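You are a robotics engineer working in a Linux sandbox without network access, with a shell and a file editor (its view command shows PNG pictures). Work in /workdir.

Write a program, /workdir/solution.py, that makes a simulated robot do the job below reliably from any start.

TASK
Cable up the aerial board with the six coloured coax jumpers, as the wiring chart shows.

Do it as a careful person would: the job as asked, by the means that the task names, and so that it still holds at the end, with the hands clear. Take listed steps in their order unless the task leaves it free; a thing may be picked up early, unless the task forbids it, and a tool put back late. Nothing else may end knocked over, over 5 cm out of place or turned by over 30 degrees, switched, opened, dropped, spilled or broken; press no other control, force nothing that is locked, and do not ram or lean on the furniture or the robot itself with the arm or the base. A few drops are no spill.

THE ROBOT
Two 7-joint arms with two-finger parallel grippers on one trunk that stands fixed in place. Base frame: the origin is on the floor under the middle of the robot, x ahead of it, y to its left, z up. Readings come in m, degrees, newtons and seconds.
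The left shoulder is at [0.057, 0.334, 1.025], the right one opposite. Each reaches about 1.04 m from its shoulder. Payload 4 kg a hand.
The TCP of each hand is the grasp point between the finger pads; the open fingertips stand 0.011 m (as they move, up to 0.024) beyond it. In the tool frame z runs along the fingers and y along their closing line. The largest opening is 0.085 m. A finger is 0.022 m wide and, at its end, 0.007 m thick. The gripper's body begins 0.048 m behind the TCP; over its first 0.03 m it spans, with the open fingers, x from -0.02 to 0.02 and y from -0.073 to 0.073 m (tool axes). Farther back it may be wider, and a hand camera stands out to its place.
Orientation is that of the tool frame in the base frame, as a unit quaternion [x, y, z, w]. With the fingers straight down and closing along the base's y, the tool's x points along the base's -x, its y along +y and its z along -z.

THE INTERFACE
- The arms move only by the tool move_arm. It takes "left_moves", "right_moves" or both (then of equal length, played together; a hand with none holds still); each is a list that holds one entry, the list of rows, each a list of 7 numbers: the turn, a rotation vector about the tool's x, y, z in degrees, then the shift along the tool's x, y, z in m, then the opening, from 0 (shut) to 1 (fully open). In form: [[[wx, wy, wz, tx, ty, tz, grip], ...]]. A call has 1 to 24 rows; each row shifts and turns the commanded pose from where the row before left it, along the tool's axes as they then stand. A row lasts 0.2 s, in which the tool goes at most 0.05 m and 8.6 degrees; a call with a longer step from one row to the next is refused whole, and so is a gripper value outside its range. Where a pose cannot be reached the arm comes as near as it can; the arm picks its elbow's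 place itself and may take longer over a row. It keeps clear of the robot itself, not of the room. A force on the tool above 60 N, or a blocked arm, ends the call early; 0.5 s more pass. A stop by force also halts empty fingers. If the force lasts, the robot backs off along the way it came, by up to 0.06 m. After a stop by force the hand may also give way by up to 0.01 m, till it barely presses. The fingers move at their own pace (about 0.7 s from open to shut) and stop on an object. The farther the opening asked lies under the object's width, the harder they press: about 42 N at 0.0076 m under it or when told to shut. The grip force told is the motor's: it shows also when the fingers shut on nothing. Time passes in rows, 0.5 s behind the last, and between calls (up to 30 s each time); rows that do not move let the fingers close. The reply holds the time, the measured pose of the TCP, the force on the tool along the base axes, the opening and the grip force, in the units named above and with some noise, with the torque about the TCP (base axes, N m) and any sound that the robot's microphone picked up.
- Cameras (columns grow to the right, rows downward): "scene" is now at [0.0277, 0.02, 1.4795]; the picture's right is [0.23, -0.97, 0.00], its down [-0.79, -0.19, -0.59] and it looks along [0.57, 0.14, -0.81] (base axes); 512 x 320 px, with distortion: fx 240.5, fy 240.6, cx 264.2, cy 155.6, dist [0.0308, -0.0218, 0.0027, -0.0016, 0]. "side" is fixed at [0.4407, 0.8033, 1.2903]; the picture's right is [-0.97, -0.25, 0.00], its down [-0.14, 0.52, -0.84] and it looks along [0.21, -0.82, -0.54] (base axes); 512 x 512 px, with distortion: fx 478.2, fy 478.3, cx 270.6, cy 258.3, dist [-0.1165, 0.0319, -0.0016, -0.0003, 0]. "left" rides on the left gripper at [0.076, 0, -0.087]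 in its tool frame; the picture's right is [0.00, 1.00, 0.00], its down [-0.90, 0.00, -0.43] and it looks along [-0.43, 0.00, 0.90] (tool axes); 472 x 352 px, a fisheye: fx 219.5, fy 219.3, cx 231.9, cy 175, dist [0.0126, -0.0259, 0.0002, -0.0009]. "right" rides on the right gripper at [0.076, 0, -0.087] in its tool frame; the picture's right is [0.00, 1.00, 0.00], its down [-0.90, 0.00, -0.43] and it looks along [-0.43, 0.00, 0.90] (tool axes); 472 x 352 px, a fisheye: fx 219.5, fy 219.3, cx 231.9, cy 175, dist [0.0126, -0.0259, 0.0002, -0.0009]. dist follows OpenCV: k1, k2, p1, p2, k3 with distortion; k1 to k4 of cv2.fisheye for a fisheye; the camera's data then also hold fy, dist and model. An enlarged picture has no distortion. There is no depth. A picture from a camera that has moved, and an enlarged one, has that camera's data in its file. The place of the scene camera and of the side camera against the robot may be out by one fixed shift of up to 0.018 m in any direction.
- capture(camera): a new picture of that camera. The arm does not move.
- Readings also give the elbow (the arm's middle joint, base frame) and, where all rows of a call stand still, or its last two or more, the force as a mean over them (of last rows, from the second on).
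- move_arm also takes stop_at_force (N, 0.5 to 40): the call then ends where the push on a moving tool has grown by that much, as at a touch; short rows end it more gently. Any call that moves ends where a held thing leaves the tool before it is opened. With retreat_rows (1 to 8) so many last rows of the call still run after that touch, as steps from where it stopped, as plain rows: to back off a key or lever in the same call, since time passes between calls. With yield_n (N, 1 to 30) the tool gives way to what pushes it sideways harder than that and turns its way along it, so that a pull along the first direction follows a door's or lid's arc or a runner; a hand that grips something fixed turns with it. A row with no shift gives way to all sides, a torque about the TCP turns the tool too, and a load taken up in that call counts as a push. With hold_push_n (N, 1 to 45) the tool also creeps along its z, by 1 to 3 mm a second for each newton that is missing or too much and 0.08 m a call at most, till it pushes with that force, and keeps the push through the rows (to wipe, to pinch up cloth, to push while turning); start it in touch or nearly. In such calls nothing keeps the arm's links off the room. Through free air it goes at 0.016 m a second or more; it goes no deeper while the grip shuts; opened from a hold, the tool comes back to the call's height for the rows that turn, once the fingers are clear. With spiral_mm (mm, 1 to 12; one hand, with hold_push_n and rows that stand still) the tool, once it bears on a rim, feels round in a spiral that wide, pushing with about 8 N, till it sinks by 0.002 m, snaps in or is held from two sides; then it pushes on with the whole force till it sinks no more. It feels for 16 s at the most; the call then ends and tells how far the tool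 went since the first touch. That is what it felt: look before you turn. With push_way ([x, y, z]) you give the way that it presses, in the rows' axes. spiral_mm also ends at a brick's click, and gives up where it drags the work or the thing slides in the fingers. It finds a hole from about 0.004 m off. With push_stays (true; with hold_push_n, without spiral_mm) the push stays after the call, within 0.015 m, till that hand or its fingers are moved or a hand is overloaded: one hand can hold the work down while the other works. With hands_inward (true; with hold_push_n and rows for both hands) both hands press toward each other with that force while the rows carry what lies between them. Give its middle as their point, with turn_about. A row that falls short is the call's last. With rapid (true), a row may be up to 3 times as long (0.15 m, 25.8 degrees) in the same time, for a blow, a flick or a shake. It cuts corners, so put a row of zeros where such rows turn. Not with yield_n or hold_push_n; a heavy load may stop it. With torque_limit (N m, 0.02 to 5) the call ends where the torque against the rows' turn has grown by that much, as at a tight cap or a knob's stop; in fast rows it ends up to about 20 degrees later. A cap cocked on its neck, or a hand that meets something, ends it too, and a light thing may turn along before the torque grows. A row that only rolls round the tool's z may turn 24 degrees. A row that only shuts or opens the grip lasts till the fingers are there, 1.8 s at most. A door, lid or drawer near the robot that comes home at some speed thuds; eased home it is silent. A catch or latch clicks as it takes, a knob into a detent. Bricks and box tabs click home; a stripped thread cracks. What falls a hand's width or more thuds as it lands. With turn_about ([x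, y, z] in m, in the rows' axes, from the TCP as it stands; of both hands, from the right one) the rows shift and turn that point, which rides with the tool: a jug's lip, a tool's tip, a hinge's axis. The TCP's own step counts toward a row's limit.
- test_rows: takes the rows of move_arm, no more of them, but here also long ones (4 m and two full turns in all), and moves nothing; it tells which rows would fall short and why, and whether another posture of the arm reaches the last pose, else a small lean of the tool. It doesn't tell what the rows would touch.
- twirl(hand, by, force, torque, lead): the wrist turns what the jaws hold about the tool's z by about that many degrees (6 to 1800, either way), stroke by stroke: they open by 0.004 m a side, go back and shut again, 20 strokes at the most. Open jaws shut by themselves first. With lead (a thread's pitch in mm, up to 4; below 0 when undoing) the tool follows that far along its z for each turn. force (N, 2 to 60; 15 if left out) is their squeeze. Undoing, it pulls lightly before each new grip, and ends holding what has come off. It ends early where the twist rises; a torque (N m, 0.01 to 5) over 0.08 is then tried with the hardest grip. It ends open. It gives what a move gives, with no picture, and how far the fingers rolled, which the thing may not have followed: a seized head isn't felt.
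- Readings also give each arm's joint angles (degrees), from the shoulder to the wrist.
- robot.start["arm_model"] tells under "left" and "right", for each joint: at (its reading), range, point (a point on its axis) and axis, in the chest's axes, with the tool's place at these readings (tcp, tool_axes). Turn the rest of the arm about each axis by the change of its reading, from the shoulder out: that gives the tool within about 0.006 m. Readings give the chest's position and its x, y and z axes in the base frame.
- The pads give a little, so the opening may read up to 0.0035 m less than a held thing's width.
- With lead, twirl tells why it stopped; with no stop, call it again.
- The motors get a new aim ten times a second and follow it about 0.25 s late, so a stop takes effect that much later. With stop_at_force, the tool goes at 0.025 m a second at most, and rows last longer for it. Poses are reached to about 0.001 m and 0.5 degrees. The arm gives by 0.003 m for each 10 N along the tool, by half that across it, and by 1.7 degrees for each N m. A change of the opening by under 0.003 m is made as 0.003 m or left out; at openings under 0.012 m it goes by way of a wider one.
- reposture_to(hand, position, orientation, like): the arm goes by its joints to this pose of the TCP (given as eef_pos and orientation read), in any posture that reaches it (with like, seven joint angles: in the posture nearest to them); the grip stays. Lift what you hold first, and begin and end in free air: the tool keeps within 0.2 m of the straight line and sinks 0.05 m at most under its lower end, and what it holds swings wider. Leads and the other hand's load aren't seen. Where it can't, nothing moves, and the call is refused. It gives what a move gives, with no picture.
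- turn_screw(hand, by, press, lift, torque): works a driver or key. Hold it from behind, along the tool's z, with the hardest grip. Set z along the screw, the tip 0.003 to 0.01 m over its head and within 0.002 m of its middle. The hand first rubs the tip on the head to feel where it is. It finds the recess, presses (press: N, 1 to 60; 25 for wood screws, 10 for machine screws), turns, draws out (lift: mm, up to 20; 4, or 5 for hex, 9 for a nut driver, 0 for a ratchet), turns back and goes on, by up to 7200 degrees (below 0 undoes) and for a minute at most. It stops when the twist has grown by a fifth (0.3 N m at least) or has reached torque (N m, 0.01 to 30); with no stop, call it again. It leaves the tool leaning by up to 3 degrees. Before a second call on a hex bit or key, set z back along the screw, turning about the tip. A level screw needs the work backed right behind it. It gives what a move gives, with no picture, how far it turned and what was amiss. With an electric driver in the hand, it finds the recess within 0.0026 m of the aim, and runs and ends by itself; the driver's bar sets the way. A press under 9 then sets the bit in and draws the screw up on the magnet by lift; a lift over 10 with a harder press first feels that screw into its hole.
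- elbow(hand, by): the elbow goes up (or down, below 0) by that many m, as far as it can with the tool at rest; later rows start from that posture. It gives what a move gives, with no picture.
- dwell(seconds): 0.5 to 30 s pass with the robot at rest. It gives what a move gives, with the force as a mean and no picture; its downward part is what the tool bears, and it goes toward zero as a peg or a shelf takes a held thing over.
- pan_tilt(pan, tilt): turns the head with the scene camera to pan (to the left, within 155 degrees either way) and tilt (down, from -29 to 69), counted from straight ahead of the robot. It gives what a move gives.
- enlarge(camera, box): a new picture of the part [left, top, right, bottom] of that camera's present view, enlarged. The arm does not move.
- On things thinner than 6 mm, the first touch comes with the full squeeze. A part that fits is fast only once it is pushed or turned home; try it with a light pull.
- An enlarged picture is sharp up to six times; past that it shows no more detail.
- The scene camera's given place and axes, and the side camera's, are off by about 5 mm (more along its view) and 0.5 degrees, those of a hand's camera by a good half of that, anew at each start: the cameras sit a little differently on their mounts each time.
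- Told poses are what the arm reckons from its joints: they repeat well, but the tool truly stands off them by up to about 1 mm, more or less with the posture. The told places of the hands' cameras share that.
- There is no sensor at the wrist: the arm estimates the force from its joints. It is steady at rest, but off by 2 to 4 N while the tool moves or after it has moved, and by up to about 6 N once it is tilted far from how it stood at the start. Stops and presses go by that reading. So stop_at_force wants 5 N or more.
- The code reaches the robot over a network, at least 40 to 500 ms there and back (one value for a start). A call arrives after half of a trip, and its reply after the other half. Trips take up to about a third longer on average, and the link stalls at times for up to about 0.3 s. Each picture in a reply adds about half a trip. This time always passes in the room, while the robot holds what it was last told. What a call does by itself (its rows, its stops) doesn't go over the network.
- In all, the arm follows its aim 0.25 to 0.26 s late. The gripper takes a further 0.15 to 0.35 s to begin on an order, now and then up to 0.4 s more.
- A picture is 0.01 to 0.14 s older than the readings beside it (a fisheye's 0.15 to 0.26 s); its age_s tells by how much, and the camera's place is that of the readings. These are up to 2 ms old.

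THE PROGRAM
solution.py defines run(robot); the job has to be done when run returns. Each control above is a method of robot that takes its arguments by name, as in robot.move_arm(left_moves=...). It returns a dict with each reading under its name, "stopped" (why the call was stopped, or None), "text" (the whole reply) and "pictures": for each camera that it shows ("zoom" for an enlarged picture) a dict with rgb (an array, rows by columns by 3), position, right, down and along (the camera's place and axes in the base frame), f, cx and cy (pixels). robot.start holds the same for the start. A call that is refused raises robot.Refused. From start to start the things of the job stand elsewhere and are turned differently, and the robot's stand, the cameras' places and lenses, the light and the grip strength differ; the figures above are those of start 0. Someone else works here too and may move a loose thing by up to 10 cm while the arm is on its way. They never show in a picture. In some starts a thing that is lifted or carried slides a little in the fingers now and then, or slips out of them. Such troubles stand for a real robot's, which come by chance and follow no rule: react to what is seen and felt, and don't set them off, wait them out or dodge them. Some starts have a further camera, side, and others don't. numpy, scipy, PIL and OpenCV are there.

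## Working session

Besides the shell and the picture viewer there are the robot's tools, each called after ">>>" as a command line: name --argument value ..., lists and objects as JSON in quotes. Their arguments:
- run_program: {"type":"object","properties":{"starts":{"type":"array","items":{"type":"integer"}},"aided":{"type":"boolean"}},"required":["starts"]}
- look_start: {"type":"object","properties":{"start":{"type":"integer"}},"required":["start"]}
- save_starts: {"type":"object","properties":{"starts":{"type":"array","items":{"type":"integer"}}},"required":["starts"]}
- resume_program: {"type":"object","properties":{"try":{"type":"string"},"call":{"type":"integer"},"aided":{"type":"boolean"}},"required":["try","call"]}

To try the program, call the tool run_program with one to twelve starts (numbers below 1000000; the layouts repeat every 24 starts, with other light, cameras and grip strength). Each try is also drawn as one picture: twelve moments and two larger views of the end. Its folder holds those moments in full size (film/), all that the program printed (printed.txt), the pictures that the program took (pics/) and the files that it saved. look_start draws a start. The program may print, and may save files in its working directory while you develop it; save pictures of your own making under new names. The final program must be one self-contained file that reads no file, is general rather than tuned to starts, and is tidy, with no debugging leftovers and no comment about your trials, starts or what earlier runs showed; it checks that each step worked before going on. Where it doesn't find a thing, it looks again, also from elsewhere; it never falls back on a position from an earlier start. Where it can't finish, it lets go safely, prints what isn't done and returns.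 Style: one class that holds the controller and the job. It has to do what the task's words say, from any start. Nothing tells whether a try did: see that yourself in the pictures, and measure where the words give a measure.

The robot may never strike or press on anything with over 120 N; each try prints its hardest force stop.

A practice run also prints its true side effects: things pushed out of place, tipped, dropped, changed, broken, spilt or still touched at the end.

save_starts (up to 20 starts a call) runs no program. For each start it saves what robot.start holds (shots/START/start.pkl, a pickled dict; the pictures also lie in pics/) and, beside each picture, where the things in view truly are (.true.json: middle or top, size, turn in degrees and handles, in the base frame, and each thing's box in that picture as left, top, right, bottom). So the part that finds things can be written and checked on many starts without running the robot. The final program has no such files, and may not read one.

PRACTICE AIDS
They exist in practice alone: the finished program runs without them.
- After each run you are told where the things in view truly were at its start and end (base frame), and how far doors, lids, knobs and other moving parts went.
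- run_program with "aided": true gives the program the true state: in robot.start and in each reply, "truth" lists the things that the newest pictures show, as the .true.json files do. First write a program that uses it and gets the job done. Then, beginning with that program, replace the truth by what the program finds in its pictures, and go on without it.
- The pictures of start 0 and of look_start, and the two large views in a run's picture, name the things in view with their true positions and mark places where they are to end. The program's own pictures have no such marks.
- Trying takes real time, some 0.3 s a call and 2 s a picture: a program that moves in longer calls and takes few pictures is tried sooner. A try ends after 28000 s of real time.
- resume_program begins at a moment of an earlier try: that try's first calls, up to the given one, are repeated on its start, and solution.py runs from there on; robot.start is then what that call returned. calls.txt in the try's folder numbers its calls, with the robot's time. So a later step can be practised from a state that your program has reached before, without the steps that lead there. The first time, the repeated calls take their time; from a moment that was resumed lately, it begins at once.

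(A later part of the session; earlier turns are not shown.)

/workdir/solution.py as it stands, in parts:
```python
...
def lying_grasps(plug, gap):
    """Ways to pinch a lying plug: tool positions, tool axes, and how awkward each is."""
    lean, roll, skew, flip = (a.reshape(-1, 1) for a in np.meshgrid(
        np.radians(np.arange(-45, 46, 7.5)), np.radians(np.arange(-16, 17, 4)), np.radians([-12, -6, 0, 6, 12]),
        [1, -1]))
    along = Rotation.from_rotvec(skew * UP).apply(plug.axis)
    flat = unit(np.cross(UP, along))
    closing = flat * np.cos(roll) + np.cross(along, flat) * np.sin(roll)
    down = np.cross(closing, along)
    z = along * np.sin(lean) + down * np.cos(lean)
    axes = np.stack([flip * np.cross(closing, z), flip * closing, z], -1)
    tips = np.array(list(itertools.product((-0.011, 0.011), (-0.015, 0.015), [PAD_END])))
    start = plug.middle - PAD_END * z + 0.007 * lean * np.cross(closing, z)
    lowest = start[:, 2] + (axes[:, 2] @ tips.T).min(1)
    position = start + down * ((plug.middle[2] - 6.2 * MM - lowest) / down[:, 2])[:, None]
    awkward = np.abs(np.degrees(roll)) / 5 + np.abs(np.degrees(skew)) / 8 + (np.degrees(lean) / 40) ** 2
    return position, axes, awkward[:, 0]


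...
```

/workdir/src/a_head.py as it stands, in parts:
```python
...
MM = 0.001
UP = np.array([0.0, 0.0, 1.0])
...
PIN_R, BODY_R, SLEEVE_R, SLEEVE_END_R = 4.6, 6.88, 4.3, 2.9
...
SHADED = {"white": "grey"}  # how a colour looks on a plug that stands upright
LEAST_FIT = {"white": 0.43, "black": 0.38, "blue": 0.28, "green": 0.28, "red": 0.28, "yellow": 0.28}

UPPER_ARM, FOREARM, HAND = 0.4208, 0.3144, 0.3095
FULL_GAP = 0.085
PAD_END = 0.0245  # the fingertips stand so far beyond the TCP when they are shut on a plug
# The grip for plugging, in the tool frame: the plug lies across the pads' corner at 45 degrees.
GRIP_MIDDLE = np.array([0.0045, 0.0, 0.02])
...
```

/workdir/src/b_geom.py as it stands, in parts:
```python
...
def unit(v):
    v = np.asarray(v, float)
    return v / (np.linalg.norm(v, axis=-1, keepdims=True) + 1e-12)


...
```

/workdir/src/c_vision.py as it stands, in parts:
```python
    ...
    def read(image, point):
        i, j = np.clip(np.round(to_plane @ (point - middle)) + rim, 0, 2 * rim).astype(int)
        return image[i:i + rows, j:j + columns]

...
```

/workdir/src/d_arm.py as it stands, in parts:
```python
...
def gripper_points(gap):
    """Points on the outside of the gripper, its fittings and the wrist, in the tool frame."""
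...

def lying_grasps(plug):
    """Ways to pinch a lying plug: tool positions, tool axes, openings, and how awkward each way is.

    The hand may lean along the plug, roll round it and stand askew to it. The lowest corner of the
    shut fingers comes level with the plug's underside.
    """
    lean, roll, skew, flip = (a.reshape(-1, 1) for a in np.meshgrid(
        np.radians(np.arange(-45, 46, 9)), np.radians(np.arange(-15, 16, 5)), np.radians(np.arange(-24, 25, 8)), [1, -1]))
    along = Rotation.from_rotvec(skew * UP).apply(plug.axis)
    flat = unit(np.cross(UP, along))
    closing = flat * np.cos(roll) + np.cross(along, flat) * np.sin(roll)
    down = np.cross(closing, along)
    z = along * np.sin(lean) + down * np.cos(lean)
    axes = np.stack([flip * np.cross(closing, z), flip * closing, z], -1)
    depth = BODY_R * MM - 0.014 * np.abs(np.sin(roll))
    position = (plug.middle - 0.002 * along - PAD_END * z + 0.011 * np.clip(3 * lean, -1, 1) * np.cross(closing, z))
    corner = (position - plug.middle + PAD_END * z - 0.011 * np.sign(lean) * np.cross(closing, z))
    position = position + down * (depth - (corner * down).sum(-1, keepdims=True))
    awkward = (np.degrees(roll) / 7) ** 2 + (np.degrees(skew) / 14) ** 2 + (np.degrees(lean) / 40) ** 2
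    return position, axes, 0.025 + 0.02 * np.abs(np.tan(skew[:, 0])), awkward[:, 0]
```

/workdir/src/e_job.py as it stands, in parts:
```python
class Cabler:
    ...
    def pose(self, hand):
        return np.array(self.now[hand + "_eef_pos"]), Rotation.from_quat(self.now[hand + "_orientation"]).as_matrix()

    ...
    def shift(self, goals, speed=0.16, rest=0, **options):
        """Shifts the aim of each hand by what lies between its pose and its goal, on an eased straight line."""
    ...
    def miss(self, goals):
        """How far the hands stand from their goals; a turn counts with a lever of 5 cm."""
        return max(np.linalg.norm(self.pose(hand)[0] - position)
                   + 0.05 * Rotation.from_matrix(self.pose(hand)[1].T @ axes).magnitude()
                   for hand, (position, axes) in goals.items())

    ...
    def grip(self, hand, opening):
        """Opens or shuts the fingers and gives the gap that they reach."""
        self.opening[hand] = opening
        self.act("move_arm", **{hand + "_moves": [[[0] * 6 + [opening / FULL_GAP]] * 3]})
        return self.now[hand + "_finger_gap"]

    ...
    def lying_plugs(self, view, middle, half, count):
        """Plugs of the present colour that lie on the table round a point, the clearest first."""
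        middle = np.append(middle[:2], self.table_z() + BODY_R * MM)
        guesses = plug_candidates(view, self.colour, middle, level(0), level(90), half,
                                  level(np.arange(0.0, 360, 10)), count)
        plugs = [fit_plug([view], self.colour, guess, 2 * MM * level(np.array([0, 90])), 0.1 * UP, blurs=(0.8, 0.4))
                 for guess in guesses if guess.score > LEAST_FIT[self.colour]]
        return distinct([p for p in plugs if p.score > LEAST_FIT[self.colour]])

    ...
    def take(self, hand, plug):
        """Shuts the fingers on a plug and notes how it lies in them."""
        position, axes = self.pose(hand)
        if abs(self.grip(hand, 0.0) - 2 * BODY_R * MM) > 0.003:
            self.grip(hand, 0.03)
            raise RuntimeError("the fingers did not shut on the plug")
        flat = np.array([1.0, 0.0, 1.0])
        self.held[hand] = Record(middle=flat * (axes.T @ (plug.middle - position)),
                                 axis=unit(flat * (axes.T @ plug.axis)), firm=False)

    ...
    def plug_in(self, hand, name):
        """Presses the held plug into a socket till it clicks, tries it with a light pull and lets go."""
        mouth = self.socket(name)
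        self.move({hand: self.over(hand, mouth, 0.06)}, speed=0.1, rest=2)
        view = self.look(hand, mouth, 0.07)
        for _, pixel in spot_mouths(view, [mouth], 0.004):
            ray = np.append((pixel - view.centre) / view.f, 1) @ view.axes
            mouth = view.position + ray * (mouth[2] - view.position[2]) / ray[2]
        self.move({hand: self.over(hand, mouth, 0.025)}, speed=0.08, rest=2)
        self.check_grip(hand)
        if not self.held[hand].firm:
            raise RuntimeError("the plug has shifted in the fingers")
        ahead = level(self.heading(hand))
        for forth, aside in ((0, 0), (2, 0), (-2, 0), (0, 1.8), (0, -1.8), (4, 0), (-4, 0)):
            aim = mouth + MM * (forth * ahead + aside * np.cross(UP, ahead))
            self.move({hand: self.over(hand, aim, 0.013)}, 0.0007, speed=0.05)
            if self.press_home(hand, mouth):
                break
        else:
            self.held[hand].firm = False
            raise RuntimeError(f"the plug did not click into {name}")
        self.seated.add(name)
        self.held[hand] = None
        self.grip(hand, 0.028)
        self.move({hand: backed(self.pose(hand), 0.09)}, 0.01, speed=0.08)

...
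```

```bash
cd /workdir; cat src/c_vision.py; cat dev/wrap.py dev/build.sh dev/t5.py
```

```text
# ---------------------------------------------------------------- pictures

def remounted(view, error):
    """The view with its camera shifted and turned by a mount error, given in the camera's axes."""
    return Record(**{**vars(view), "position": view.position + error[:3] @ view.axes,
                     "axes": Rotation.from_rotvec(error[3:]).as_matrix().T @ view.axes})


def project(view, points):
    q = (points - view.position) @ view.axes.T
    return view.f * q[..., :2] / np.maximum(q[..., 2:], 1e-3) + view.centre


def in_picture(view, pixels, margin=0):
    return ((pixels >= margin) & (pixels <= np.array(view.rgb.shape[1::-1]) - 1 - margin)).all(-1)


def pixel_size(view, point):
    return float((point - view.position) @ view.axes[2]) / view.f


def sample(image, pixels):
    return cv2.remap(image, pixels.astype(np.float32), None, cv2.INTER_LINEAR, borderMode=cv2.BORDER_REPLICATE)


def smooth(image, sigma):
    return cv2.GaussianBlur(image, (0, 0), max(sigma, 0.3))


def plane_grid(middle, first, second, half, step):
    """Points of a plane, in rows along `first` and columns along `second`."""
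    a, b = (np.arange(-round(h / step), round(h / step) + 1) * step for h in np.broadcast_to(half, 2))
    return middle + a[:, None, None] * first + b[None, :, None] * second


def shifted(image, rows, columns):
    """The image read at an offset, zero beyond its edge."""
    shift = np.float32([[1, 0, -round(columns)], [0, 1, -round(rows)]])
    return cv2.warpAffine(image, shift, image.shape[1::-1], flags=cv2.INTER_NEAREST)


# ---------------------------------------------------------------- sockets

def mouth_response(view, middle, half, step):
    """How much each point of a level grid looks like the dark mouth of a socket."""
    grid = plane_grid(middle, level(0), level(90), half, step)
    pixels = project(view, grid)
    width = max(0.6 * MM, 1.2 * step)
    n = int((4.8 * MM + 3 * width) / step)
    r = np.hypot(*np.mgrid[-n:n + 1, -n:n + 1]) * step - 4.8 * MM
    ring = r * np.exp(-0.5 * (r / width) ** 2)
    ring /= np.where(ring > 0, ring[ring > 0].sum(), -ring[ring < 0].sum())
    gray = smooth(view.rgb.mean(2, dtype=np.float32), 0.4 * step / pixel_size(view, middle))
    response = cv2.filter2D(np.log(sample(gray, pixels) + 20), -1, ring)
    return grid, response * in_picture(view, pixels, 6 * MM / pixel_size(view, middle)).astype(np.float32)


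def match_board(views, guess, half, headings):
    """The board pose near a guess whose socket pattern fits the views best, and how well."""
    step = 1 * MM
    maps = [mouth_response(v, guess[:3], np.add(half, 0.18), step) for v in views]
    response = np.clip(np.max([m for _, m in maps], 0), 0, 0.6)
    response = smooth(cv2.dilate(response, np.ones((5, 5))), 1.5)
    grid = maps[0][0]
    near = (np.abs(grid - guess[:3])[..., :2] <= half).all(-1)
    best = (0.0, guess)
    for heading in guess[3] + np.asarray(headings):
        offsets = socket_places(np.array([0, 0, 0, heading]))[:, :2] / step
        fit = sum(shifted(response, *o) for o in offsets) * near
        at = np.unravel_index(fit.argmax(), fit.shape)
        if fit[at] > best[0]:
            best = (float(fit[at]), np.append(grid[at], heading))
    return best[1], best[0]


def spot_mouths(view, places, reach):
    """(index, pixel) of each socket mouth that shows within reach of its expected place."""
    step, found = 0.2 * MM, []
    for index, place in enumerate(places):
        if not in_picture(view, project(view, place)):
            continue
        grid, response = mouth_response(view, place, reach + 7 * MM, step)
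        grid, response = grid[35:-35, 35:-35], response[35:-35, 35:-35]
        at = np.unravel_index(response.argmax(), response.shape)
        if response[at] > 0.2 and 0 < min(at) and max(at) < len(response) - 1:
            found.append((index, project(view, grid[at])))
    return found


# ---------------------------------------------------------------- plugs

def plug_outline(middle, axis, eye, held=False):
    """Edges of plugs (n, 3) as seen from eye: points (n, k, 3) and their normals across the sight line.

    Between the fingers (held) the flanks of the thick part are left out.
    """
    sight = unit(middle - eye)
    side = unit(np.cross(axis, sight))
    front = np.cross(axis, side)
    away = (axis * sight).sum(-1, keepdims=True)
    open_ = np.maximum(np.sqrt(1 - np.minimum(away ** 2, 1)), 0.3)
    onward = np.cross(sight, side)
    axis, side, front, onward = (v[:, None] for v in (axis, side, front, onward))
    points, normals = [], []

    def flanks(s, radius):
        for sign in (1, -1):
            point = (s + 0 * away)[..., None] * axis + sign * (radius + 0 * s + 0 * away)[..., None] * side
            points.append(point)
            normals.append(sign * side + 0 * point)

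    def arc(s, radius, degrees, end=0, rounding=0.0):
        """The near half of a ring or, at an end face (+1 tip, -1 tail), the half that is outline."""
        phi = np.radians(degrees)[None, :, None]
        half = np.where(end * away < 0, -1, 1)[..., None]
        normal = unit((end or 1) * np.cos(phi) * onward + np.abs(away)[..., None] * np.sin(phi) * side)
        ring = half * np.cos(phi) * front + np.sin(phi) * side
        points.append((s - end * rounding) * axis + (radius - rounding) * ring + rounding * normal)
        normals.append(normal)

    def clear_of_body(start, stop, radius, count):
        hidden = np.sqrt(BODY_R ** 2 - radius ** 2) * np.abs(away) / open_ + 0.8
        first = np.minimum(hidden / abs(stop - start), 0.8)
        return start + (stop - start) * (first + (1 - first) * np.linspace(0, 1, count))

    flanks(clear_of_body(COLLAR_END, PIN_END - 1.2, PIN_R, 5), PIN_R)
    s = clear_of_body(BODY_START, SLEEVE_START + 0.8, SLEEVE_R, 5)
    flanks(s, np.interp(s, [SLEEVE_START, BODY_START], [SLEEVE_END_R, SLEEVE_R]))
    if not held:
        flanks(np.linspace(BODY_START + 1.5, COLLAR_END - 1.2, 12), BODY_R)
    arc(PIN_END, PIN_R, np.linspace(-55, 55, 7), 1, 1.0)
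    arc(COLLAR_END, BODY_R, np.array([-66, -54, 54, 66]), 1, 0.5)
    arc(BODY_END, BODY_R, np.linspace(-60, 60, 9))
    arc(BODY_START, BODY_R, np.array([-68, -58, -48, 48, 58, 68]), -1, 1.0)
    arc(BODY_START + 1.2, BODY_R, np.linspace(-45, 45, 5))
    arc(SLEEVE_START, SLEEVE_END_R, np.linspace(-70, 70, 5))
    return middle[:, None] + np.concatenate(points, 1) * MM, np.concatenate(normals, 1)


def plug_skin(middle, axis, eye):
    """Points (n, k, 3) on the near side of the coloured part of plugs, and of the metal part."""
    side = unit(np.cross(axis, middle - eye))
    front = np.cross(axis, side)

    def spots(rings):
        s, r, phi = np.array([(s, r, p) for s, r, degrees in rings for p in np.radians(degrees)]).T[..., None]
        return middle[:, None] + MM * (s * axis[:, None] + r * (np.cos(phi) * front[:, None]
                                                                + np.sin(phi) * side[:, None]))
    body = [(s, BODY_R, (-60, -20, 20, 60)) for s in (-9.5, -7, -4.5, -2, 0.5, 3)]
    return spots(body), spots([(10, BODY_R, (-25, 0, 25)), (19, PIN_R, (-25, 0, 25))])


def colour_maps(rgb, colour):
    """Per pixel, from 0 to 1: how like the jumper's colour it is, and how like bare metal."""
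    r, g, b = np.log(rgb.astype(np.float32) + 12).transpose(2, 0, 1)
    bright = np.maximum(np.maximum(r, g), b)
    grey = np.clip((0.5 - (bright - np.minimum(np.minimum(r, g), b))) / 0.25, 0, 1)
    like = {
        "red": (r - np.maximum(g, b) - 0.35) / 0.3,
        "green": np.minimum(g - r - 0.15, g - b - 0.05) / 0.2,
        "blue": np.minimum(b - r - 0.3, b - g - 0.1) / 0.2,
        "yellow": np.minimum(g - b - 0.4, np.minimum(0.6 - (r - g), r - g + 0.2)) / 0.25,
        "grey": grey,
        "black": np.minimum(grey, (4.7 - bright) / 0.4),
        "white": np.minimum(grey, (bright - 4.3) / 0.4),
    }[colour]
    return np.clip(like, 0, 1), grey


def contrast(step):
    """Saturates the size of a step in log colour."""
    return step / (step + 0.2)


def plug_fit(edges, rough, coloured, metal):
    """One figure from a plug's samples: flanks and cross edges both show, the body is plain and coloured."""
    flanks, arcs, rough, coloured, metal = (
        sum(x) / len(x) for x in (edges[:-ARC_POINTS], edges[-ARC_POINTS:], rough, coloured, metal))
    return (np.sqrt(np.maximum(flanks * arcs, 0)) - 0.6 * rough + 0.1 * metal) * (0.3 + 0.7 * coloured)


def plug_scorer(view, colour, near, blur, held=False):
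    """A function that rates plug poses (n, 3), (n, 3) against a view, blurred by so many metres."""
    blur = max(blur, 0.6 * pixel_size(view, near))
    soft = smooth(view.rgb.astype(np.float32), 0.8 * blur / pixel_size(view, near))
    logs = np.log(soft + 25)
    coloured, metal = colour_maps(soft, colour)

    def step(pixels, by):
        return np.linalg.norm(sample(logs, pixels + by) - sample(logs, pixels - by), axis=-1)

    def score(middle, axis):
        points, normals = plug_outline(middle, axis, view.position, held)
        pixels = project(view, points)
        out = project(view, points + blur * normals) - pixels
        edges = contrast(np.maximum(step(pixels, out) - step(pixels, out[..., ::-1] * [1, -1]), 0))
        body, tip = (project(view, p) for p in plug_skin(middle, axis, view.position))
        rough = contrast(step((body[:, 4:] + body[:, :-4]) / 2, (body[:, 4:] - body[:, :-4]) / 2))
        return plug_fit(edges.T, rough.T, sample(coloured, body).T, sample(metal, tip).T)
    return score


def plug_candidates(view, colour, middle, first, second, half, axes, count):
    """The likeliest plug poses with their middles on a plane and their axes out of a list."""
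    step, rim = 1 * MM, 36
    grid = plane_grid(middle, first, second, np.add(half, rim * step), step)
    pixels = project(view, grid)
    soft = sample(smooth(view.rgb.astype(np.float32), 0.7 * step / pixel_size(view, middle)), pixels)
    coloured, metal = colour_maps(soft, colour)
    slopes = [cv2.Sobel(np.log(soft + 25), -1, dx, dy, scale=0.25) for dx, dy in ((0, 1), (1, 0))]
    steps = np.array([np.linalg.norm(np.cos(t) * slopes[0] + np.sin(t) * slopes[1], axis=-1)
                      for t in np.arange(8) * np.pi / 8], np.float32) * in_picture(view, pixels)
    edges = contrast(np.maximum(steps - np.roll(steps, 4, 0), 0))
    wide = [(cv2.dilate(e, np.ones((3, 3))) + e) / 2 for e in edges]
    to_plane = np.linalg.inv(np.column_stack([first, second, unit(middle - view.position)]))[:2] / step
    rows, columns = (n - 2 * rim for n in grid.shape[:2])

    def read(image, point):
        i, j = np.clip(np.round(to_plane @ (point - middle)) + rim, 0, 2 * rim).astype(int)
        return image[i:i + rows, j:j + columns]

    middles = np.tile(middle, (len(axes), 1))
    scores = []
    for points, normals, body, tip in zip(*plug_outline(middles, axes, view.position),
                                          *plug_skin(middles, axes, view.position)):
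        along = np.cross(normals, middle - view.position) @ to_plane.T
        kinds = np.round(np.arctan2(-along[:, 0], along[:, 1]) * 8 / np.pi).astype(int) % 8
        scores.append(plug_fit([read(wide[k], p) for k, p in zip(kinds, points)],
                               [read(edges[(kinds[0] + 4) % 8], p) for p in body],
                               [read(coloured, p) for p in body], [read(metal, p) for p in tip]))
    scores, found = np.array(scores), []
    for _ in range(count):
        k, i, j = np.unravel_index(scores.argmax(), scores.shape)
        found.append(Record(middle=grid[i + rim, j + rim], axis=axes[k], score=float(scores[k, i, j])))
        scores[axes @ axes[k] > 0.5, max(i - 6, 0):i + 7, max(j - 6, 0):j + 7] = -1
    return found


def fit_plug(views, colour, plug, shifts, turns, held=False, blurs=(0.8, 0.4, 0.2)):
    """Refines a plug's pose against views by the cross-entropy method.

    shifts (m) and turns (rad) are the vectors along which the pose is uncertain, one spread long.
    """
    shifts, turns = np.reshape(shifts, (-1, 3)), np.reshape(turns, (-1, 3))
    size = len(shifts) + len(turns)
    noise = np.random.default_rng(0).standard_normal((4, 240, size))

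    def pose(x):
        return plug.middle + x[:, :len(shifts)] @ shifts, unit(plug.axis + np.cross(x[:, len(shifts):] @ turns, plug.axis))

    mean, spread = np.zeros(size), np.eye(size)
    for blur in blurs:
        scorers = [plug_scorer(v, colour, plug.middle, blur * MM, held) for v in views]
        for draws in noise:
            x = mean + draws @ np.linalg.cholesky(spread).T
            scores = sum(s(*pose(x)) for s in scorers) / len(views)
            best = x[np.argsort(0.002 * (x ** 2).sum(1) - scores)[:30]]
            spread = 0.75 * (best - mean).T @ (best - mean) / len(best) + 0.25 * spread + 1e-9 * np.eye(size)
            mean = best.mean(0)
    middle, axis = pose(mean[None])
    scores = [float(plug_scorer(v, colour, plug.middle, 0.5 * MM, held)(middle, axis)[0]) for v in views]
    return Record(middle=middle[0], axis=axis[0], score=float(np.mean(scores)), scores=scores)


def find_hanging(view, colour, expected, half, depths):
    """The likeliest plug that hangs round a point."""
    colour = SHADED.get(colour, colour)
    sight = unit(expected - view.position)
    first, second = across(sight)
    axes = unit(np.tan(np.radians(np.arange(-35, 36, 7)))[:, None] * first - UP)
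    guesses = [guess for depth in depths for guess in
               plug_candidates(view, colour, expected + depth * sight, first, second, half, axes, 2)]
    guesses.sort(key=lambda guess: -guess.score)
    plugs = [fit_plug([view], colour, guess, [MM * first, MM * second, 0.008 * unit(guess.middle - view.position)],
                      [0.06 * sight, 0.15 * first]) for guess in guesses[:4]]
    return max(plugs, key=lambda plug: plug.score)


def fit_held(view, colour, plug, axes):
    """Refines the pose of a plug that lies between the fingers of a tool with these axes."""
    x, y, z = axes.T
    return fit_plug([view], SHADED.get(colour, colour), plug, [3 * MM * x, 0.4 * MM * y, 3 * MM * z],
                    [0.1 * y, 0.01 * np.cross(y, plug.axis)], True, (1.2, 0.6, 0.3, 0.15))


def distinct(plugs):
    """Plugs, the clearest first, without those that repeat a clearer one."""
    kept = []
    for plug in sorted(plugs, key=lambda p: -p.score):
        if all(np.linalg.norm(plug.middle - other.middle) > 0.012 for other in kept):
            kept.append(plug)
    return kept


# ======================================================== dev wrapper
import pickle, os, glob, traceback, time
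np.set_printoptions(precision=4,suppress=True,linewidth=200)
class Proxy:
    def __init__(s,r): s._r=r; s.n=0; s.start=r.start; s.Refused=r.Refused; s.truth=r.start.get('truth'); s.clock=r.start.get('clock',0)
    def __getattr__(s,k):
        f=getattr(s._r,k)
        def g(**kw):
            rep=f(**kw); s.n+=1
            if rep.get('truth') is not None: s.truth=rep['truth']
            s.clock=rep.get('clock',s.clock)
            if k in('move_arm','reposture_to','dwell'):
                extra=rep['text'].split('head pan, tilt')[-1].split('\n',1)[1:] 
                head=rep['text'].split('clock')[0].strip()
                if (extra and extra[0].strip()) or rep['stopped']: log('  !',k,rep['stopped'],'|',head[:200],'|',extra)
                if k=='reposture_to': vlog('   reposture',kw['hand'],np.round(kw['position'],3),np.round(kw.get('like',0)),np.round(rep[kw['hand']+'_joint angles']))
                if k=='move_arm':
                    for h in SIDE:
                        if h+'_moves' in kw: vlog('   move',h,len(kw[h+'_moves'][0]),rep[h+'_eef_pos'],np.round(rep[h+'_joint angles']),rep[h+'_force'],rep[h+'_finger_gap'])
            return rep
        return g
P=None; C=None; LOG=open('log.txt','w'); NV=[0]
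def vlog(*a): print('%d %.0f'%(P.n,P.clock),*a,file=LOG,flush=True)
def log(*a): vlog(*a)
import builtins
class Enough(Exception): pass
NT=[0]; MAXT=5
def say(*a): vlog(*a); builtins.print(*a)
def print(*a,**k):
    if k: return builtins.print(*a,**k)
    say('TROUBLE call',P.n,*a); NT[0]+=1
    try:
        v=C.raw_look('scene',np.array([0.68,0.03,0.9]),0.9); cv2.imwrite('t_%04d.jpg'%P.n,v.rgb[:,:,::-1]); log('  truth',true_plugs())
    except Exception: pass
    if NT[0]>=MAXT: raise Enough()
def dump(name,obj): pickle.dump(obj,open(name,'wb'))
def true_plugs(): return [(np.array(t['centre']),t.get('tilt')) for t in (P.truth or []) if t['name']==f'{C.colour} coax plug']
def versus(m):
    T=true_plugs()
    if not T: return ''
    c,t=min(T,key=lambda x:np.linalg.norm(x[0]-m)); return 'err %s tilt %s'%(np.round((m-c)*1000,1),t)
def overlay(view,plug,tag,held=False):
    im=view.rgb[:,:,::-1].copy()
    if plug is not None:
        Q,N=plug_outline(plug.middle[None],plug.axis[None],view.position,held)
        for u in project(view,Q[0]): cv2.circle(im,(int(u[0]*16),int(u[1]*16)),16,(255,0,255),-1,cv2.LINE_AA,4)
    cv2.imwrite('o_%04d_%s_%s.jpg'%(P.n,C.colour,tag),im)
def wrap(name,before=None,after=None):
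    f=getattr(Cabler,name)
    def g(self,*a,**k):
        if before: before(self,*a,**k)
        r=f(self,*a,**k)
        if after: after(self,r,*a,**k)
        return r
    setattr(Cabler,name,g)
def keep_view(s,r,camera,point,width):
    s_last[0]=r; dump('v_%04d.pkl'%P.n,dict(view=vars(r),camera=camera,point=point,colour=s.colour,truth=true_plugs(),pose={h:s.pose(h) for h in SIDE},held={h:s.held[h] and vars(s.held[h]) for h in SIDE}))
s_last=[None]
def state(s):
    dump('s_%04d.pkl'%P.n,({k:v for k,v in vars(s).items() if k!='robot'},P.n)); log('== step',s.colour,{h:v and v.firm for h,v in s.held.items()},len(s.seated))
wrap('look',after=keep_view)
wrap('next_step',before=state)
for nm in ('pick_up','take_hanging','hand_over','carry_to_board','plug_in','unplug','lay_down','recover'):
    if hasattr(Cabler,nm): wrap(nm,before=lambda s,*a,nm=nm,**k: log(nm,*a))
wrap('adjust',after=lambda s,r,*a: log('board',s.board,{k:np.round(v*1000,1) for k,v in s.mount_error.items()}))
wrap('survey',after=lambda s,r: log('fixtures',[(b.middle,round(heading_of(b.axes[:,0])),b.half) for b in s.fixtures[3:]]))
def a_lying(s,r,view,*a):
    for p in r: log('  lying',p.middle,round(heading_of(p.axis)),round(p.score,2),versus(p.middle))
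    if view.rgb.shape[0]>400: overlay(view,r[0] if r else None,'lying')
wrap('lying_plugs',after=a_lying)
wrap('plan_grasp',after=lambda s,g,*a,**k: log('  grasp',g.hand,round(g.cost,1),g.pose[0],'z',g.pose[1][:,2],'y',g.pose[1][:,1],'x',g.pose[1][:,0],'D %.3f'%stretch(g.hand,*g.pose)))
def a_hang(s,p,view,*a):
    overlay(view,p,'hang'); log('  hanging',*((p.middle,p.axis,round(angle(p.axis,-UP)),round(p.score,2),versus(p.middle)) if p else (None,true_plugs())))
wrap('hanging_plug',after=a_hang)
_fit=fit_plug; LASTFIT=[None]
def fit_plug(*a,**k):
    LASTFIT[0]=_fit(*a,**k); return LASTFIT[0]
def a_grip(s,r,hand):
    p=s.held_plug(hand); h=s.held[hand]; overlay(s_last[0],p,'held',True)
    log('  held',hand,np.round(h.middle*1000,1),'ang %.1f'%(np.degrees(np.arctan2(h.axis[0],h.axis[2]))),h.firm,'score %.2f'%LASTFIT[0].score,'tilt %.0f'%angle(p.axis,-UP),versus(p.middle))
wrap('check_grip',after=a_grip)
wrap('press',after=lambda s,r,hand,mouth,by: log('  press',by,'left %.1f'%(r*1000),s.now[hand+'_force'],'mouth',np.round((mouth-min(socket_places(s.board),key=lambda p:np.linalg.norm(p-mouth)))*1000,1),'off',np.round((s.held_plug(hand).middle-mouth)[:2]*1000,1),'at',s.held_plug(hand).middle[:2],hand))
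def a_survey(s,r):
    v=s.look('scene',np.array([0.98,s.board[1],0.87]),0.75); os.rename('v_%04d.pkl'%P.n,'chart.pkl')
wrap('survey',after=a_survey)
def a_plug(s,r,hand,name):
    v=s.look('scene',s.socket(name)*[0,0,1]+[*socket_places(s.board).mean(0)[:2],0.04],0.45); cv2.imwrite('p_%04d.jpg'%P.n,v.rgb[:,:,::-1])
    log('  seated',name,hand,'BA',s.socket(name),'true',min(true_plugs(),key=lambda t:np.linalg.norm(t[0]-s.socket(name)),default=None))
wrap('plug_in',after=a_plug)
def run(robot):
    global P,C
    P=Proxy(robot)
    if 'arm_model' in robot.start and robot.start['clock']==0: C=Cabler(P)
    else:
        d,n=pickle.load(open(RESUME,'rb')); C=Cabler.__new__(Cabler); vars(C).update(d); C.robot=P; P.n=n
        if 'clock' in robot.start: C.now=robot.start
    try: HOOK(C) if HOOK else C.run()
    except Enough: pass
    except Exception: say(traceback.format_exc()[-900:])
    say('end: calls',P.n,'clock',P.clock,'seated',len(C.seated))
#!/bin/bash
# usage: build.sh [final | resume-state-file]
cd /workdir
cat src/[a-e]_*.py > solution.py
if [ "$1" != final ]; then
  cat dev/wrap.py >> solution.py
  echo "RESUME='/workdir/$1'; HOOK=None" >> solution.py
  [ -n "$2" ] && cat "$2" >> solution.py
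fi
python -m py_compile solution.py && wc -l solution.py
exec(open('/workdir/dev/lib.py').read())
p=Record(middle=np.array([0,0,0.00688]),axis=level(0))
P,A,G,W=lying_grasps(p)
tips=np.array(list(itertools.product((-0.011, 0.011), (-0.014, 0.014), [PAD_END])))
T=P[:,None]+tips@A.transpose(0,2,1)
low=T[:,:,2].min(1); print(low.min(),low.max())
for k in range(len(P)):
    if abs(A[k][0,1])<1e-6 and abs(A[k][2,1])<1e-6 and A[k][1,1]>0:
        # contact stretch along the plug axis
        s=np.linspace(-25,25,501)*MM; q=(p.middle+s[:,None]*p.axis-P[k])@A[k]; m=(np.abs(q[:,0])<0.011)&(q[:,2]<PAD_END)
        print(A[k][:,2],s[m].min()*1000,s[m].max()*1000,low[k]*1000)
```

```bash
cd /workdir; grep -n "def plan_grasp" src/e_job.py; sed -n '/def plan_grasp/,/def take(/p' src/e_job.py; cat dev/lib.py; cat dev/t_scene.py
```

```text
242:    def plan_grasp(self, plugs, others, hands, like=None):
    def plan_grasp(self, plugs, others, hands, like=None):
        """The best way for one of the hands to take one of the lying plugs."""
        gap, best = 0.028, None
        for plug in plugs:
            positions, axes, awkward = lying_grasps(plug, gap)
            points = positions[:, None] + gripper_points(gap) @ axes.transpose(0, 2, 1)
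            loose = [box(p.middle, heading_of(p.axis), [0.022, 0.007, 0.007]) for p in others
                     if np.linalg.norm(p.middle - plug.middle) > 0.012]
            way = points[:, None] - np.array([0, 0.025, 0.05])[:, None, None] * axes[:, None, None, :, 2]
            room = np.minimum(clearance(way, self.fixtures).min(1), points[:, 18:, 2].min(1) - self.table_z())
            soft = clearance(way, loose + self.cable_boxes()).min(1)
            awkward = awkward + (np.maximum(0.010 - room, 0) + np.maximum(0.006 - soft, 0)) / 0.002
            if like is not None:
                awkward = awkward + np.degrees(Rotation.from_matrix(like.T @ axes).magnitude()) / 10
            for hand in hands:
                reach = np.maximum(*(stretch(hand, positions - d * axes[:, :, 2], axes) for d in (0, 0.05)))
                costs = awkward + np.maximum(reach - 0.70, 0) / 0.015 + np.where((room > 0.002) & (reach < 0.729), 0, np.inf)
                for k in np.argsort(costs)[:120]:
                    cost = costs[k] + min([c for c, _ in postures(hand, positions[k], axes[k])], default=np.inf)
                    if cost < (best.cost if best else np.inf):
                        best = Record(cost=cost, hand=hand, plug=plug, pose=(positions[k], axes[k]), gap=gap)
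        if best is None:
            raise RuntimeError(f"no hand can get at the {self.colour} jumper")
        return best

    def pick_up(self):
        """Takes the present jumper off the table by one plug."""
        for hand in SIDE:
            self.park(hand)
        plugs = self.search_table()
        grasp = self.plan_grasp(plugs, plugs, SIDE)
        hand = grasp.hand
        self.grip(hand, grasp.gap)
        self.travel(hand, aloft(hand, *backed(grasp.pose, 0.05), ALOFT_Z))
        for _ in range(3):
            self.move({hand: backed(grasp.pose, 0.05)}, rest=2)
            expected = grasp.plug
            near = self.lying_plugs(self.look(hand, expected.middle, 0.13), expected.middle, 0.03, 3)
            if not near:
                raise RuntimeError("the plug no longer lies where it was seen")
            plug = min(near, key=lambda p: np.linalg.norm(p.middle - expected.middle))
            grasp = self.plan_grasp([plug], distinct(near + plugs), [hand], grasp.pose[1])
            if self.miss({hand: backed(grasp.pose, 0.05)}) < 0.015:
                break
        self.move({hand: backed(grasp.pose, 0.015)}, 0.002)
        self.shift({hand: grasp.pose}, stop_at_force=12)
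        if self.miss({hand: grasp.pose}) > 0.005:
            raise RuntimeError("the fingers met something on their way to the plug")
        self.take(hand, grasp.plug)
        self.move({hand: backed(self.pose(hand), 0.04)}, speed=0.08)
        self.move({hand: aloft(hand, *self.pose(hand), CARRY_Z)}, 0.01, speed=0.11)

    def take(self, hand, plug):
import sys,json,pickle,glob,time
exec(''.join(open(f).read() for f in sorted(glob.glob('/workdir/src/[a-d]_*.py'))))
np.set_printoptions(precision=3,suppress=True,linewidth=200)
def toview(d):
    return Record(rgb=d['rgb'],position=np.array(d['position'],float),axes=np.array([d['right'],d['down'],d['along']],float),f=d['f'],centre=np.array([d['cx'],d['cy']]))
def loadv(path):
    d=json.load(open(path[:-4]+'.json')); d['rgb']=cv2.imread(path)[:,:,::-1].copy(); return toview(d)
def draw(view,plugs,crop=None,size=256,held=False,text=None):
    k=1; im=view.rgb[:,:,::-1].copy(); o=np.zeros(2)
    if crop is not None:
        c=project(view,plugs[0].middle); h=crop/pixel_size(view,plugs[0].middle); k=size/(2*h); o=c-h
        im=cv2.warpAffine(im,np.array([[k,0,-k*o[0]],[0,k,-k*o[1]]]),(size,size),flags=cv2.INTER_CUBIC)
    for p in plugs:
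        P,N=plug_outline(p.middle[None],p.axis[None],view.position,held)
        for u in (project(view,P[0])-o)*k: cv2.circle(im,(int(u[0]*16),int(u[1]*16)),12,(255,0,255),-1,cv2.LINE_AA,4)
    if text: cv2.putText(im,text,(3,14),0,0.45,(0,0,255),1)
    return im
def sheet(ims,cols,out='/workdir/v/m.png'):
    ims=list(ims)
    while len(ims)%cols: ims.append(np.zeros_like(ims[0]))
    cv2.imwrite(out,np.vstack([np.hstack(ims[r:r+cols]) for r in range(0,len(ims),cols)]))
def loadp(f):
    d=pickle.load(open(f,'rb')); d['view']=Record(**d['view']); return Record(**d)
exec(open('/workdir/dev/lib.py').read())
ims=[]
for s in range(12):
    V=[loadv(f) for f in sorted(glob.glob(f'runs/012_start{s}/pics/*zoom.png'))]
    t=time.time()
    b,fit=match_board(V,np.array([0.65,0.03,TABLE_Z+SOCKET_HEIGHT,0]),(0.15,0.2),np.arange(-20,21,1.0))
    P=socket_places(b); n=[spot_mouths(v,P,0.005) for v in V]
    print(s,b,round(fit,2),len({i for x in n for i,_ in x}),'%.1fs'%(time.time()-t))
    out=[]
    for col in WIRING:
        t=time.time(); found=[]
        for v in V:
            d=unit(np.append((np.array([255.5,159.5])-v.centre)/v.f,1)@v.axes); mid=v.position+d*(0.747-v.position[2])/d[2]
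            for c in plug_candidates(v,col,mid,level(0),level(90),(0.19,0.22),level(np.arange(0,360,10.)),4): c.view=v; found.append(c)
        found.sort(key=lambda c:-c.score); keep=[]
        for c in found[:8]:
            p=fit_plug([c.view],col,c,[level(0)*.002,level(90)*.002],[UP*0.1],blurs=(0.8,0.4)); p.view=c.view; p.c=c.score; keep.append(p)
        keep.sort(key=lambda c:-c.score); res=[]
        for p in keep:
            if all(np.linalg.norm(p.middle-q.middle)>0.012 for q in res): res.append(p)
        out.append(col+' '+' '.join('%.2f/%.2f'%(p.c,p.score) for p in res[:3]))
        ims+=[draw(p.view,[p],0.035,128) for p in res[:3]] if col=="white" else []
    print('   ',' | '.join(out),'%.1fs'%(time.time()-t))
sheet(ims,12)
```

View /workdir/start0/pics/000_scene.png

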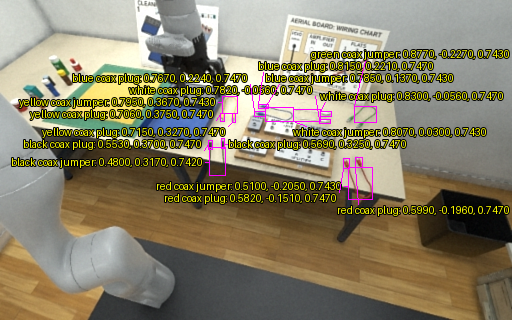

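```bash
cd /workdir; python - <<'EOF'
s=open('src/d_arm.py').read()
i=s.index('def lying_grasps')
s=s[:i]+'''def lying_grasps(plug):
    """Ways to pinch a lying plug: tool positions, tool axes, openings, and how awkward each way is.

    The hand may lean along the plug, roll round it and stand askew to it. The lowest corner of the
    shut fingers comes level with the plug's underside, and the pads bear on the middle of its body.
    """
    lean, roll, skew, flip = (a.reshape(-1, 1) for a in np.meshgrid(
        np.radians(np.arange(-45, 46, 9)), np.radians(np.arange(-15, 16, 5)), np.radians(np.arange(-24, 25, 8)), [1, -1]))
    along = Rotation.from_rotvec(skew * UP).apply(plug.axis)
    flat = unit(np.cross(UP, along))
    closing = flat * np.cos(roll) + np.cross(along, flat) * np.sin(roll)
    down = np.cross(closing, along)
    z = along * np.sin(lean) + down * np.cos(lean)
    axes = np.stack([flip * np.cross(closing, z), flip * closing, z], -1)
    radius, slope, sense = BODY_R * MM, np.tan(np.abs(lean)) + 1e-6, np.where(lean < 0, -1, 1)
    bearing = np.minimum(radius / slope, 0.022 / np.cos(lean) - radius * slope) - radius * slope
    corner = plug.middle + down * (radius - 0.014 * np.abs(np.sin(roll))) - along * (0.002 + sense * bearing / 2)
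    position = corner + 0.011 * sense * np.cross(z, closing) - PAD_END * z
    awkward = (np.degrees(roll) / 7) ** 2 + (np.degrees(skew) / 14) ** 2 + (np.degrees(lean) / 40) ** 2
    return position, axes, 0.025 + 0.02 * np.abs(np.tan(skew[:, 0])), awkward[:, 0]
'''
open('src/d_arm.py','w').write(s)
EOF
python dev/t5.py
```

```text
6.876443858772063e-15 0.00011096368370269033
[-0.707  0.    -0.707] -8.8 4.800000000000001 6.879913305724017e-12
[-0.588  0.    -0.809] -9.2 5.200000000000003 6.879913305724017e-12
[-0.454  0.    -0.891] -10.5 6.500000000000001 6.879913305724017e-12
[-0.309  0.    -0.951] -13.5 9.5 6.879913305724017e-12
[-0.156  0.    -0.988] -13.100000000000001 9.100000000000001 6.879913305724017e-12
[ 0.  0. -1.] -12.899999999999999 9.000000000000002 6.879913305724017e-12
[ 0.156  0.    -0.988] -13.100000000000001 9.100000000000001 6.879913305724017e-12
[ 0.309  0.    -0.951] -13.5 9.5 6.879913305724017e-12
[ 0.454  0.    -0.891] -10.5 6.500000000000001 6.879913305724017e-12
[ 0.588  0.    -0.809] -9.2 5.200000000000003 6.879913305724017e-12
[ 0.707  0.    -0.707] -8.8 4.800000000000001 6.879913305724017e-12
```

```bash
cd /workdir; python - <<'EOF'
s=open('src/d_arm.py').read()
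s=s.replace("tool positions, tool axes, openings, and how awkward each way is.","tool positions, tool axes, and how awkward each way is.")
s=s.replace("return position, axes, 0.025 + 0.02 * np.abs(np.tan(skew[:, 0])), awkward[:, 0]","return position, axes, awkward[:, 0]")
open('src/d_arm.py','w').write(s)
s=open('src/a_head.py').read()
s=s.replace("FULL_GAP = 0.085\n","FULL_GAP = 0.085\nNARROW_GAP = 0.03\n")
open('src/a_head.py','w').write(s)
s=open('src/e_job.py').read()
s=s.replace("        gap, best = 0.028, None\n","        best = None\n")
s=s.replace("lying_grasps(plug, gap)","lying_grasps(plug)").replace("gripper_points(gap) @","gripper_points(NARROW_GAP) @")
s=s.replace("np.argsort(costs)[:120]","np.argsort(costs)[:80]").replace(", gap=gap)",")").replace("self.grip(hand, grasp.gap)","self.grip(hand, NARROW_GAP)")
s=s.replace('''        self.shift({hand: grasp.pose}, stop_at_force=12)
        if self.miss({hand: grasp.pose}) > 0.005:''','''        self.shift({hand: (grasp.pose[0] - 0.002 * UP, grasp.pose[1])}, stop_at_force=20)
        if self.miss({hand: grasp.pose}) > 0.005:''')
s=s.replace("self.grip(hand, 0.03)","self.grip(hand, NARROW_GAP)").replace("self.grip(hand, 0.028)","self.grip(hand, NARROW_GAP)")
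open('src/e_job.py','w').write(s)
EOF
dev/build.sh; python dev/t_scene.py 2>&1 | tail -30
```

```text
1193 solution.py
0 [ 0.58   0.08   0.791 -1.   ] 7.07 12 0.7s
    white 0.51/0.52 0.53/0.32 0.51/0.29 | yellow 0.51/0.39 0.51/0.39 | blue 0.49/0.49 0.45/0.49 | black 0.60/0.53 0.55/0.53 0.40/0.30 | green 0.52/0.43 0.51/0.41 0.24/0.20 | red 0.62/0.55 0.62/0.54 0.24/0.20 2.4s
1 [ 0.602  0.021  0.791 -4.   ] 6.87 12 0.7s
    white 0.52/0.49 0.53/0.47 0.50/0.31 | yellow 0.47/0.33 0.43/0.29 | blue 0.56/0.43 0.53/0.41 0.29/0.13 | black 0.61/0.58 0.64/0.58 0.47/0.17 | green 0.55/0.39 0.55/0.37 | red 0.67/0.54 0.66/0.51 0.21/0.19 2.2s
2 [ 0.596 -0.03   0.791 -2.   ] 6.6 12 0.7s
    white 0.56/0.52 0.57/0.51 0.53/0.31 | yellow 0.45/0.38 0.54/0.38 | blue 0.59/0.47 0.59/0.45 0.32/0.17 | black 0.68/0.62 0.71/0.59 0.51/0.19 | green 0.57/0.42 0.55/0.40 | red 0.69/0.61 0.67/0.58 2.0s
3 [ 0.606 -0.045  0.791  3.   ] 6.87 12 0.6s
    white 0.56/0.51 0.56/0.50 0.53/0.36 | yellow 0.54/0.45 0.52/0.42 | blue 0.55/0.49 0.57/0.47 0.27/0.15 | black 0.67/0.65 0.63/0.65 | green 0.53/0.45 0.55/0.44 0.23/0.20 | red 0.68/0.63 0.67/0.59 0.23/0.20 2.1s
4 [0.605 0.046 0.791 2.   ] 6.88 12 0.6s
    white 0.59/0.59 0.58/0.57 0.61/0.42 | yellow 0.55/0.53 0.52/0.49 | blue 0.52/0.49 0.56/0.48 | black 0.72/0.65 0.63/0.62 | green 0.50/0.46 0.52/0.45 | red 0.71/0.63 0.70/0.62 0.23/0.22 2.2s
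5 [0.624 0.082 0.791 1.   ] 7.12 12 0.7s
    white 0.54/0.56 0.56/0.55 0.53/0.32 | yellow 0.23/0.42 0.51/0.42 0.22/0.21 | blue 0.60/0.49 0.45/0.47 | black 0.60/0.55 0.55/0.54 | green 0.42/0.47 0.56/0.45 | red 0.73/0.68 0.71/0.66 2.1s
6 [0.602 0.014 0.791 3.   ] 7.02 12 0.7s
    white 0.53/0.52 0.56/0.51 0.52/0.34 | yellow 0.34/0.44 0.50/0.41 | blue 0.51/0.51 0.55/0.51 | black 0.64/0.66 0.67/0.64 0.49/0.17 | green 0.57/0.46 0.57/0.45 0.21/0.20 | red 0.67/0.63 0.67/0.61 2.3s
7 [0.601 0.057 0.791 8.   ] 7.13 12 0.7s
    white 0.55/0.55 0.53/0.52 0.51/0.30 | yellow 0.55/0.45 0.54/0.42 0.22/0.19 | blue 0.61/0.47 0.62/0.47 0.28/0.14 | black 0.59/0.56 0.58/0.54 0.40/0.24 | green 0.53/0.39 0.55/0.39 0.22/0.19 | red 0.72/0.62 0.70/0.59 0.20/0.19 1.9s
8 [ 0.611 -0.016  0.791  5.   ] 6.83 12 0.6s
    white 0.52/0.48 0.50/0.47 0.50/0.37 | yellow 0.50/0.35 0.45/0.33 | blue 0.56/0.44 0.56/0.43 0.27/0.11 | black 0.56/0.57 0.67/0.56 | green 0.45/0.37 0.46/0.34 0.21/0.19 | red 0.64/0.58 0.64/0.56 1.9s
9 [ 0.59  -0.018  0.791  3.   ] 7.07 12 0.6s
    white 0.58/0.53 0.56/0.52 0.54/0.35 | yellow 0.48/0.42 0.35/0.40 | blue 0.57/0.47 0.50/0.46 | black 0.57/0.62 0.64/0.61 | green 0.48/0.39 0.48/0.39 0.23/0.19 | red 0.61/0.62 0.63/0.60 1.9s
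10 [ 0.608  0.089  0.791 -1.   ] 6.77 12 0.6s
    white 0.54/0.50 0.55/0.49 0.59/0.31 | yellow 0.56/0.45 0.56/0.45 0.20/0.18 | blue 0.59/0.54 0.57/0.50 | black 0.61/0.55 0.63/0.55 | green 0.51/0.42 0.50/0.41 0.20/0.18 | red 0.59/0.52 0.61/0.52 0.21/0.16 2.1s
11 [ 0.639 -0.054  0.791  0.   ] 7.1 12 0.6s
    white 0.57/0.55 0.52/0.49 0.50/0.35 | yellow 0.50/0.34 0.51/0.33 | blue 0.55/0.46 0.56/0.46 0.32/0.18 | black 0.65/0.55 0.63/0.54 | green 0.51/0.40 0.52/0.39 0.30/0.19 | red 0.67/0.58 0.62/0.53 0.20/0.18 2.1s
```

```bash
cd /workdir; python - <<'EOF'
s=open('src/a_head.py').read()
s=s.replace('{"white": 0.43, "black": 0.38, "blue": 0.28, "green": 0.28, "red": 0.28, "yellow": 0.28}','{"white": 0.39, "black": 0.36, "blue": 0.25, "green": 0.25, "red": 0.25, "yellow": 0.25}')
open('src/a_head.py','w').write(s)
s=open('src/e_job.py').read()
s=s.replace("for guess in guesses if guess.score > LEAST_FIT[self.colour]]","for guess in guesses if guess.score > LEAST_FIT[self.colour] - 0.05]")
open('src/e_job.py','w').write(s)
EOF
dev/build.sh
```

```text
1193 solution.py
```

>>> run_program --starts '[4,5]' --aided true

```text
start 4: the program ran to its end; ended at 173 s after 110 calls; force stops 0; side effects: none; picture: runs/021_start4/film.png
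truly, at the start (base frame, m): black coax jumper middle [0.586, 0.261, 0.743]; black coax plug middle [0.669, 0.295, 0.747], turned -76.0 degrees; black coax plug middle [0.675, 0.247, 0.747], turned 94.0 degrees; white coax jumper middle [0.807, -0.048, 0.743]; white coax plug middle [0.862, -0.119, 0.747], turned 21.0 degrees; white coax plug middle [0.817, -0.137, 0.747], turned 22.0 degrees; yellow coax jumper middle [0.837, 0.269, 0.743]; yellow coax plug middle [0.748, 0.283, 0.747], turned -117.0 degrees; yellow coax plug middle [0.769, 0.327, 0.747], turned -117.0 degrees; red coax jumper middle [0.544, -0.241, 0.743]; red coax plug middle [0.632, -0.223, 0.747], turned -92.0 degrees; red coax plug middle [0.629, -0.271, 0.747], turned -93.0 degrees; blue coax jumper middle [0.854, 0.114, 0.743]; blue coax plug middle [0.818, 0.196, 0.747], turned 12.0 degrees; blue coax plug middle [0.866, 0.203, 0.747], turned 10.0 degrees; green coax jumper middle [0.801, -0.235, 0.743]
truly, at the end (base frame, m): black coax jumper middle [0.586, 0.261, 0.743]; black coax plug middle [0.669, 0.295, 0.747], turned -76.0 degrees; black coax plug middle [0.675, 0.247, 0.747], turned 94.0 degrees; white coax jumper middle [0.807, -0.048, 0.743]; white coax plug middle [0.862, -0.119, 0.747], turned 21.0 degrees; white coax plug middle [0.817, -0.137, 0.747], turned 22.0 degrees; yellow coax jumper middle [0.837, 0.269, 0.743]; yellow coax plug middle [0.748, 0.283, 0.747], turned -117.0 degrees; yellow coax plug middle [0.769, 0.327, 0.747], turned -117.0 degrees; red coax jumper middle [0.544, -0.241, 0.743]; red coax plug middle [0.632, -0.223, 0.747], turned -92.0 degrees; red coax plug middle [0.629, -0.271, 0.747], turned -93.0 degrees; blue coax jumper middle [0.854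, 0.114, 0.743]; blue coax plug middle [0.818, 0.196, 0.747], turned 12.0 degrees; blue coax plug middle [0.866, 0.203, 0.747], turned 10.0 degrees; green coax jumper middle [0.801, -0.235, 0.743]
TROUBLE call 49 white jumper: the plug no longer lies where it was seen
TROUBLE call 64 white jumper: the plug no longer lies where it was seen
TROUBLE call 79 white jumper: the plug no longer lies where it was seen
TROUBLE call 94 white jumper: the plug no longer lies where it was seen
TROUBLE call 109 white jumper: the plug no longer lies where it was seen
end: calls 110 clock 171.6 seated 0

start 5: the program ran to its end; ended at 145 s after 168 calls; force stops 0; side effects: white jumper a is still touched; picture: runs/021_start5/film.png
truly, at the start (base frame, m): black coax jumper middle [0.584, 0.357, 0.743]; black coax plug middle [0.672, 0.365, 0.747], turned -77.0 degrees; black coax plug middle [0.664, 0.318, 0.747], turned 77.0 degrees; white coax jumper middle [0.841, 0.095, 0.743]; white coax plug middle [0.869, 0.011, 0.747], turned 92.0 degrees; white coax plug middle [0.821, 0.008, 0.747], turned 2.0 degrees; yellow coax jumper middle [0.848, 0.33, 0.743]; yellow coax plug middle [0.768, 0.289, 0.747], turned -81.0 degrees; yellow coax plug middle [0.759, 0.336, 0.747], turned -80.0 degrees; red coax jumper middle [0.58, -0.193, 0.743]; red coax plug middle [0.669, -0.187, 0.747], turned -100.0 degrees; red coax plug middle [0.659, -0.234, 0.747], turned -101.0 degrees; blue coax jumper middle [0.854, 0.101, 0.744]; blue coax plug middle [0.803, 0.174, 0.747], turned -78.0 degrees; blue coax plug middle [0.848, 0.19, 0.747], turned -161.0 degrees; green coax jumper middle [0.886, -0.197, 0.743]
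truly, at the end (base frame, m): black coax jumper middle [0.584, 0.357, 0.743]; black coax plug middle [0.672, 0.365, 0.747], turned -77.0 degrees; black coax plug middle [0.664, 0.318, 0.747], turned 77.0 degrees; white coax jumper middle [0.84, 0.111, 1.059]; white coax plug middle [0.862, 0.036, 1.164], turned -4.0 degrees; white coax plug middle [0.823, 0.098, 0.918], turned -18.0 degrees; yellow coax jumper middle [0.848, 0.33, 0.743]; yellow coax plug middle [0.768, 0.289, 0.747], turned -81.0 degrees; yellow coax plug middle [0.759, 0.336, 0.747], turned -80.0 degrees; red coax jumper middle [0.58, -0.193, 0.743]; red coax plug middle [0.669, -0.187, 0.747], turned -100.0 degrees; red coax plug middle [0.659, -0.234, 0.747], turned -101.0 degrees; blue coax jumper middle [0.803, 0.132, 0.751]; blue coax plug middle [0.843, 0.211, 0.748], turned 151.0 degrees; blue coax plug middle [0.854, 0.195, 0.747], turned 159.0 degrees; green coax jumper middle [0.886, -0.197, 0.743]
TROUBLE call 54 white jumper: the left arm finds no way to its goal
TROUBLE call 56 white jumper: the left arm finds no way to its goal
TROUBLE call 58 white jumper: the left arm finds no way to its goal
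TROUBLE call 60 white jumper: the left arm finds no way to its goal
TROUBLE call 62 white jumper: the left arm finds no way to its goal
end: calls 63 clock 139.5 seated 0
```

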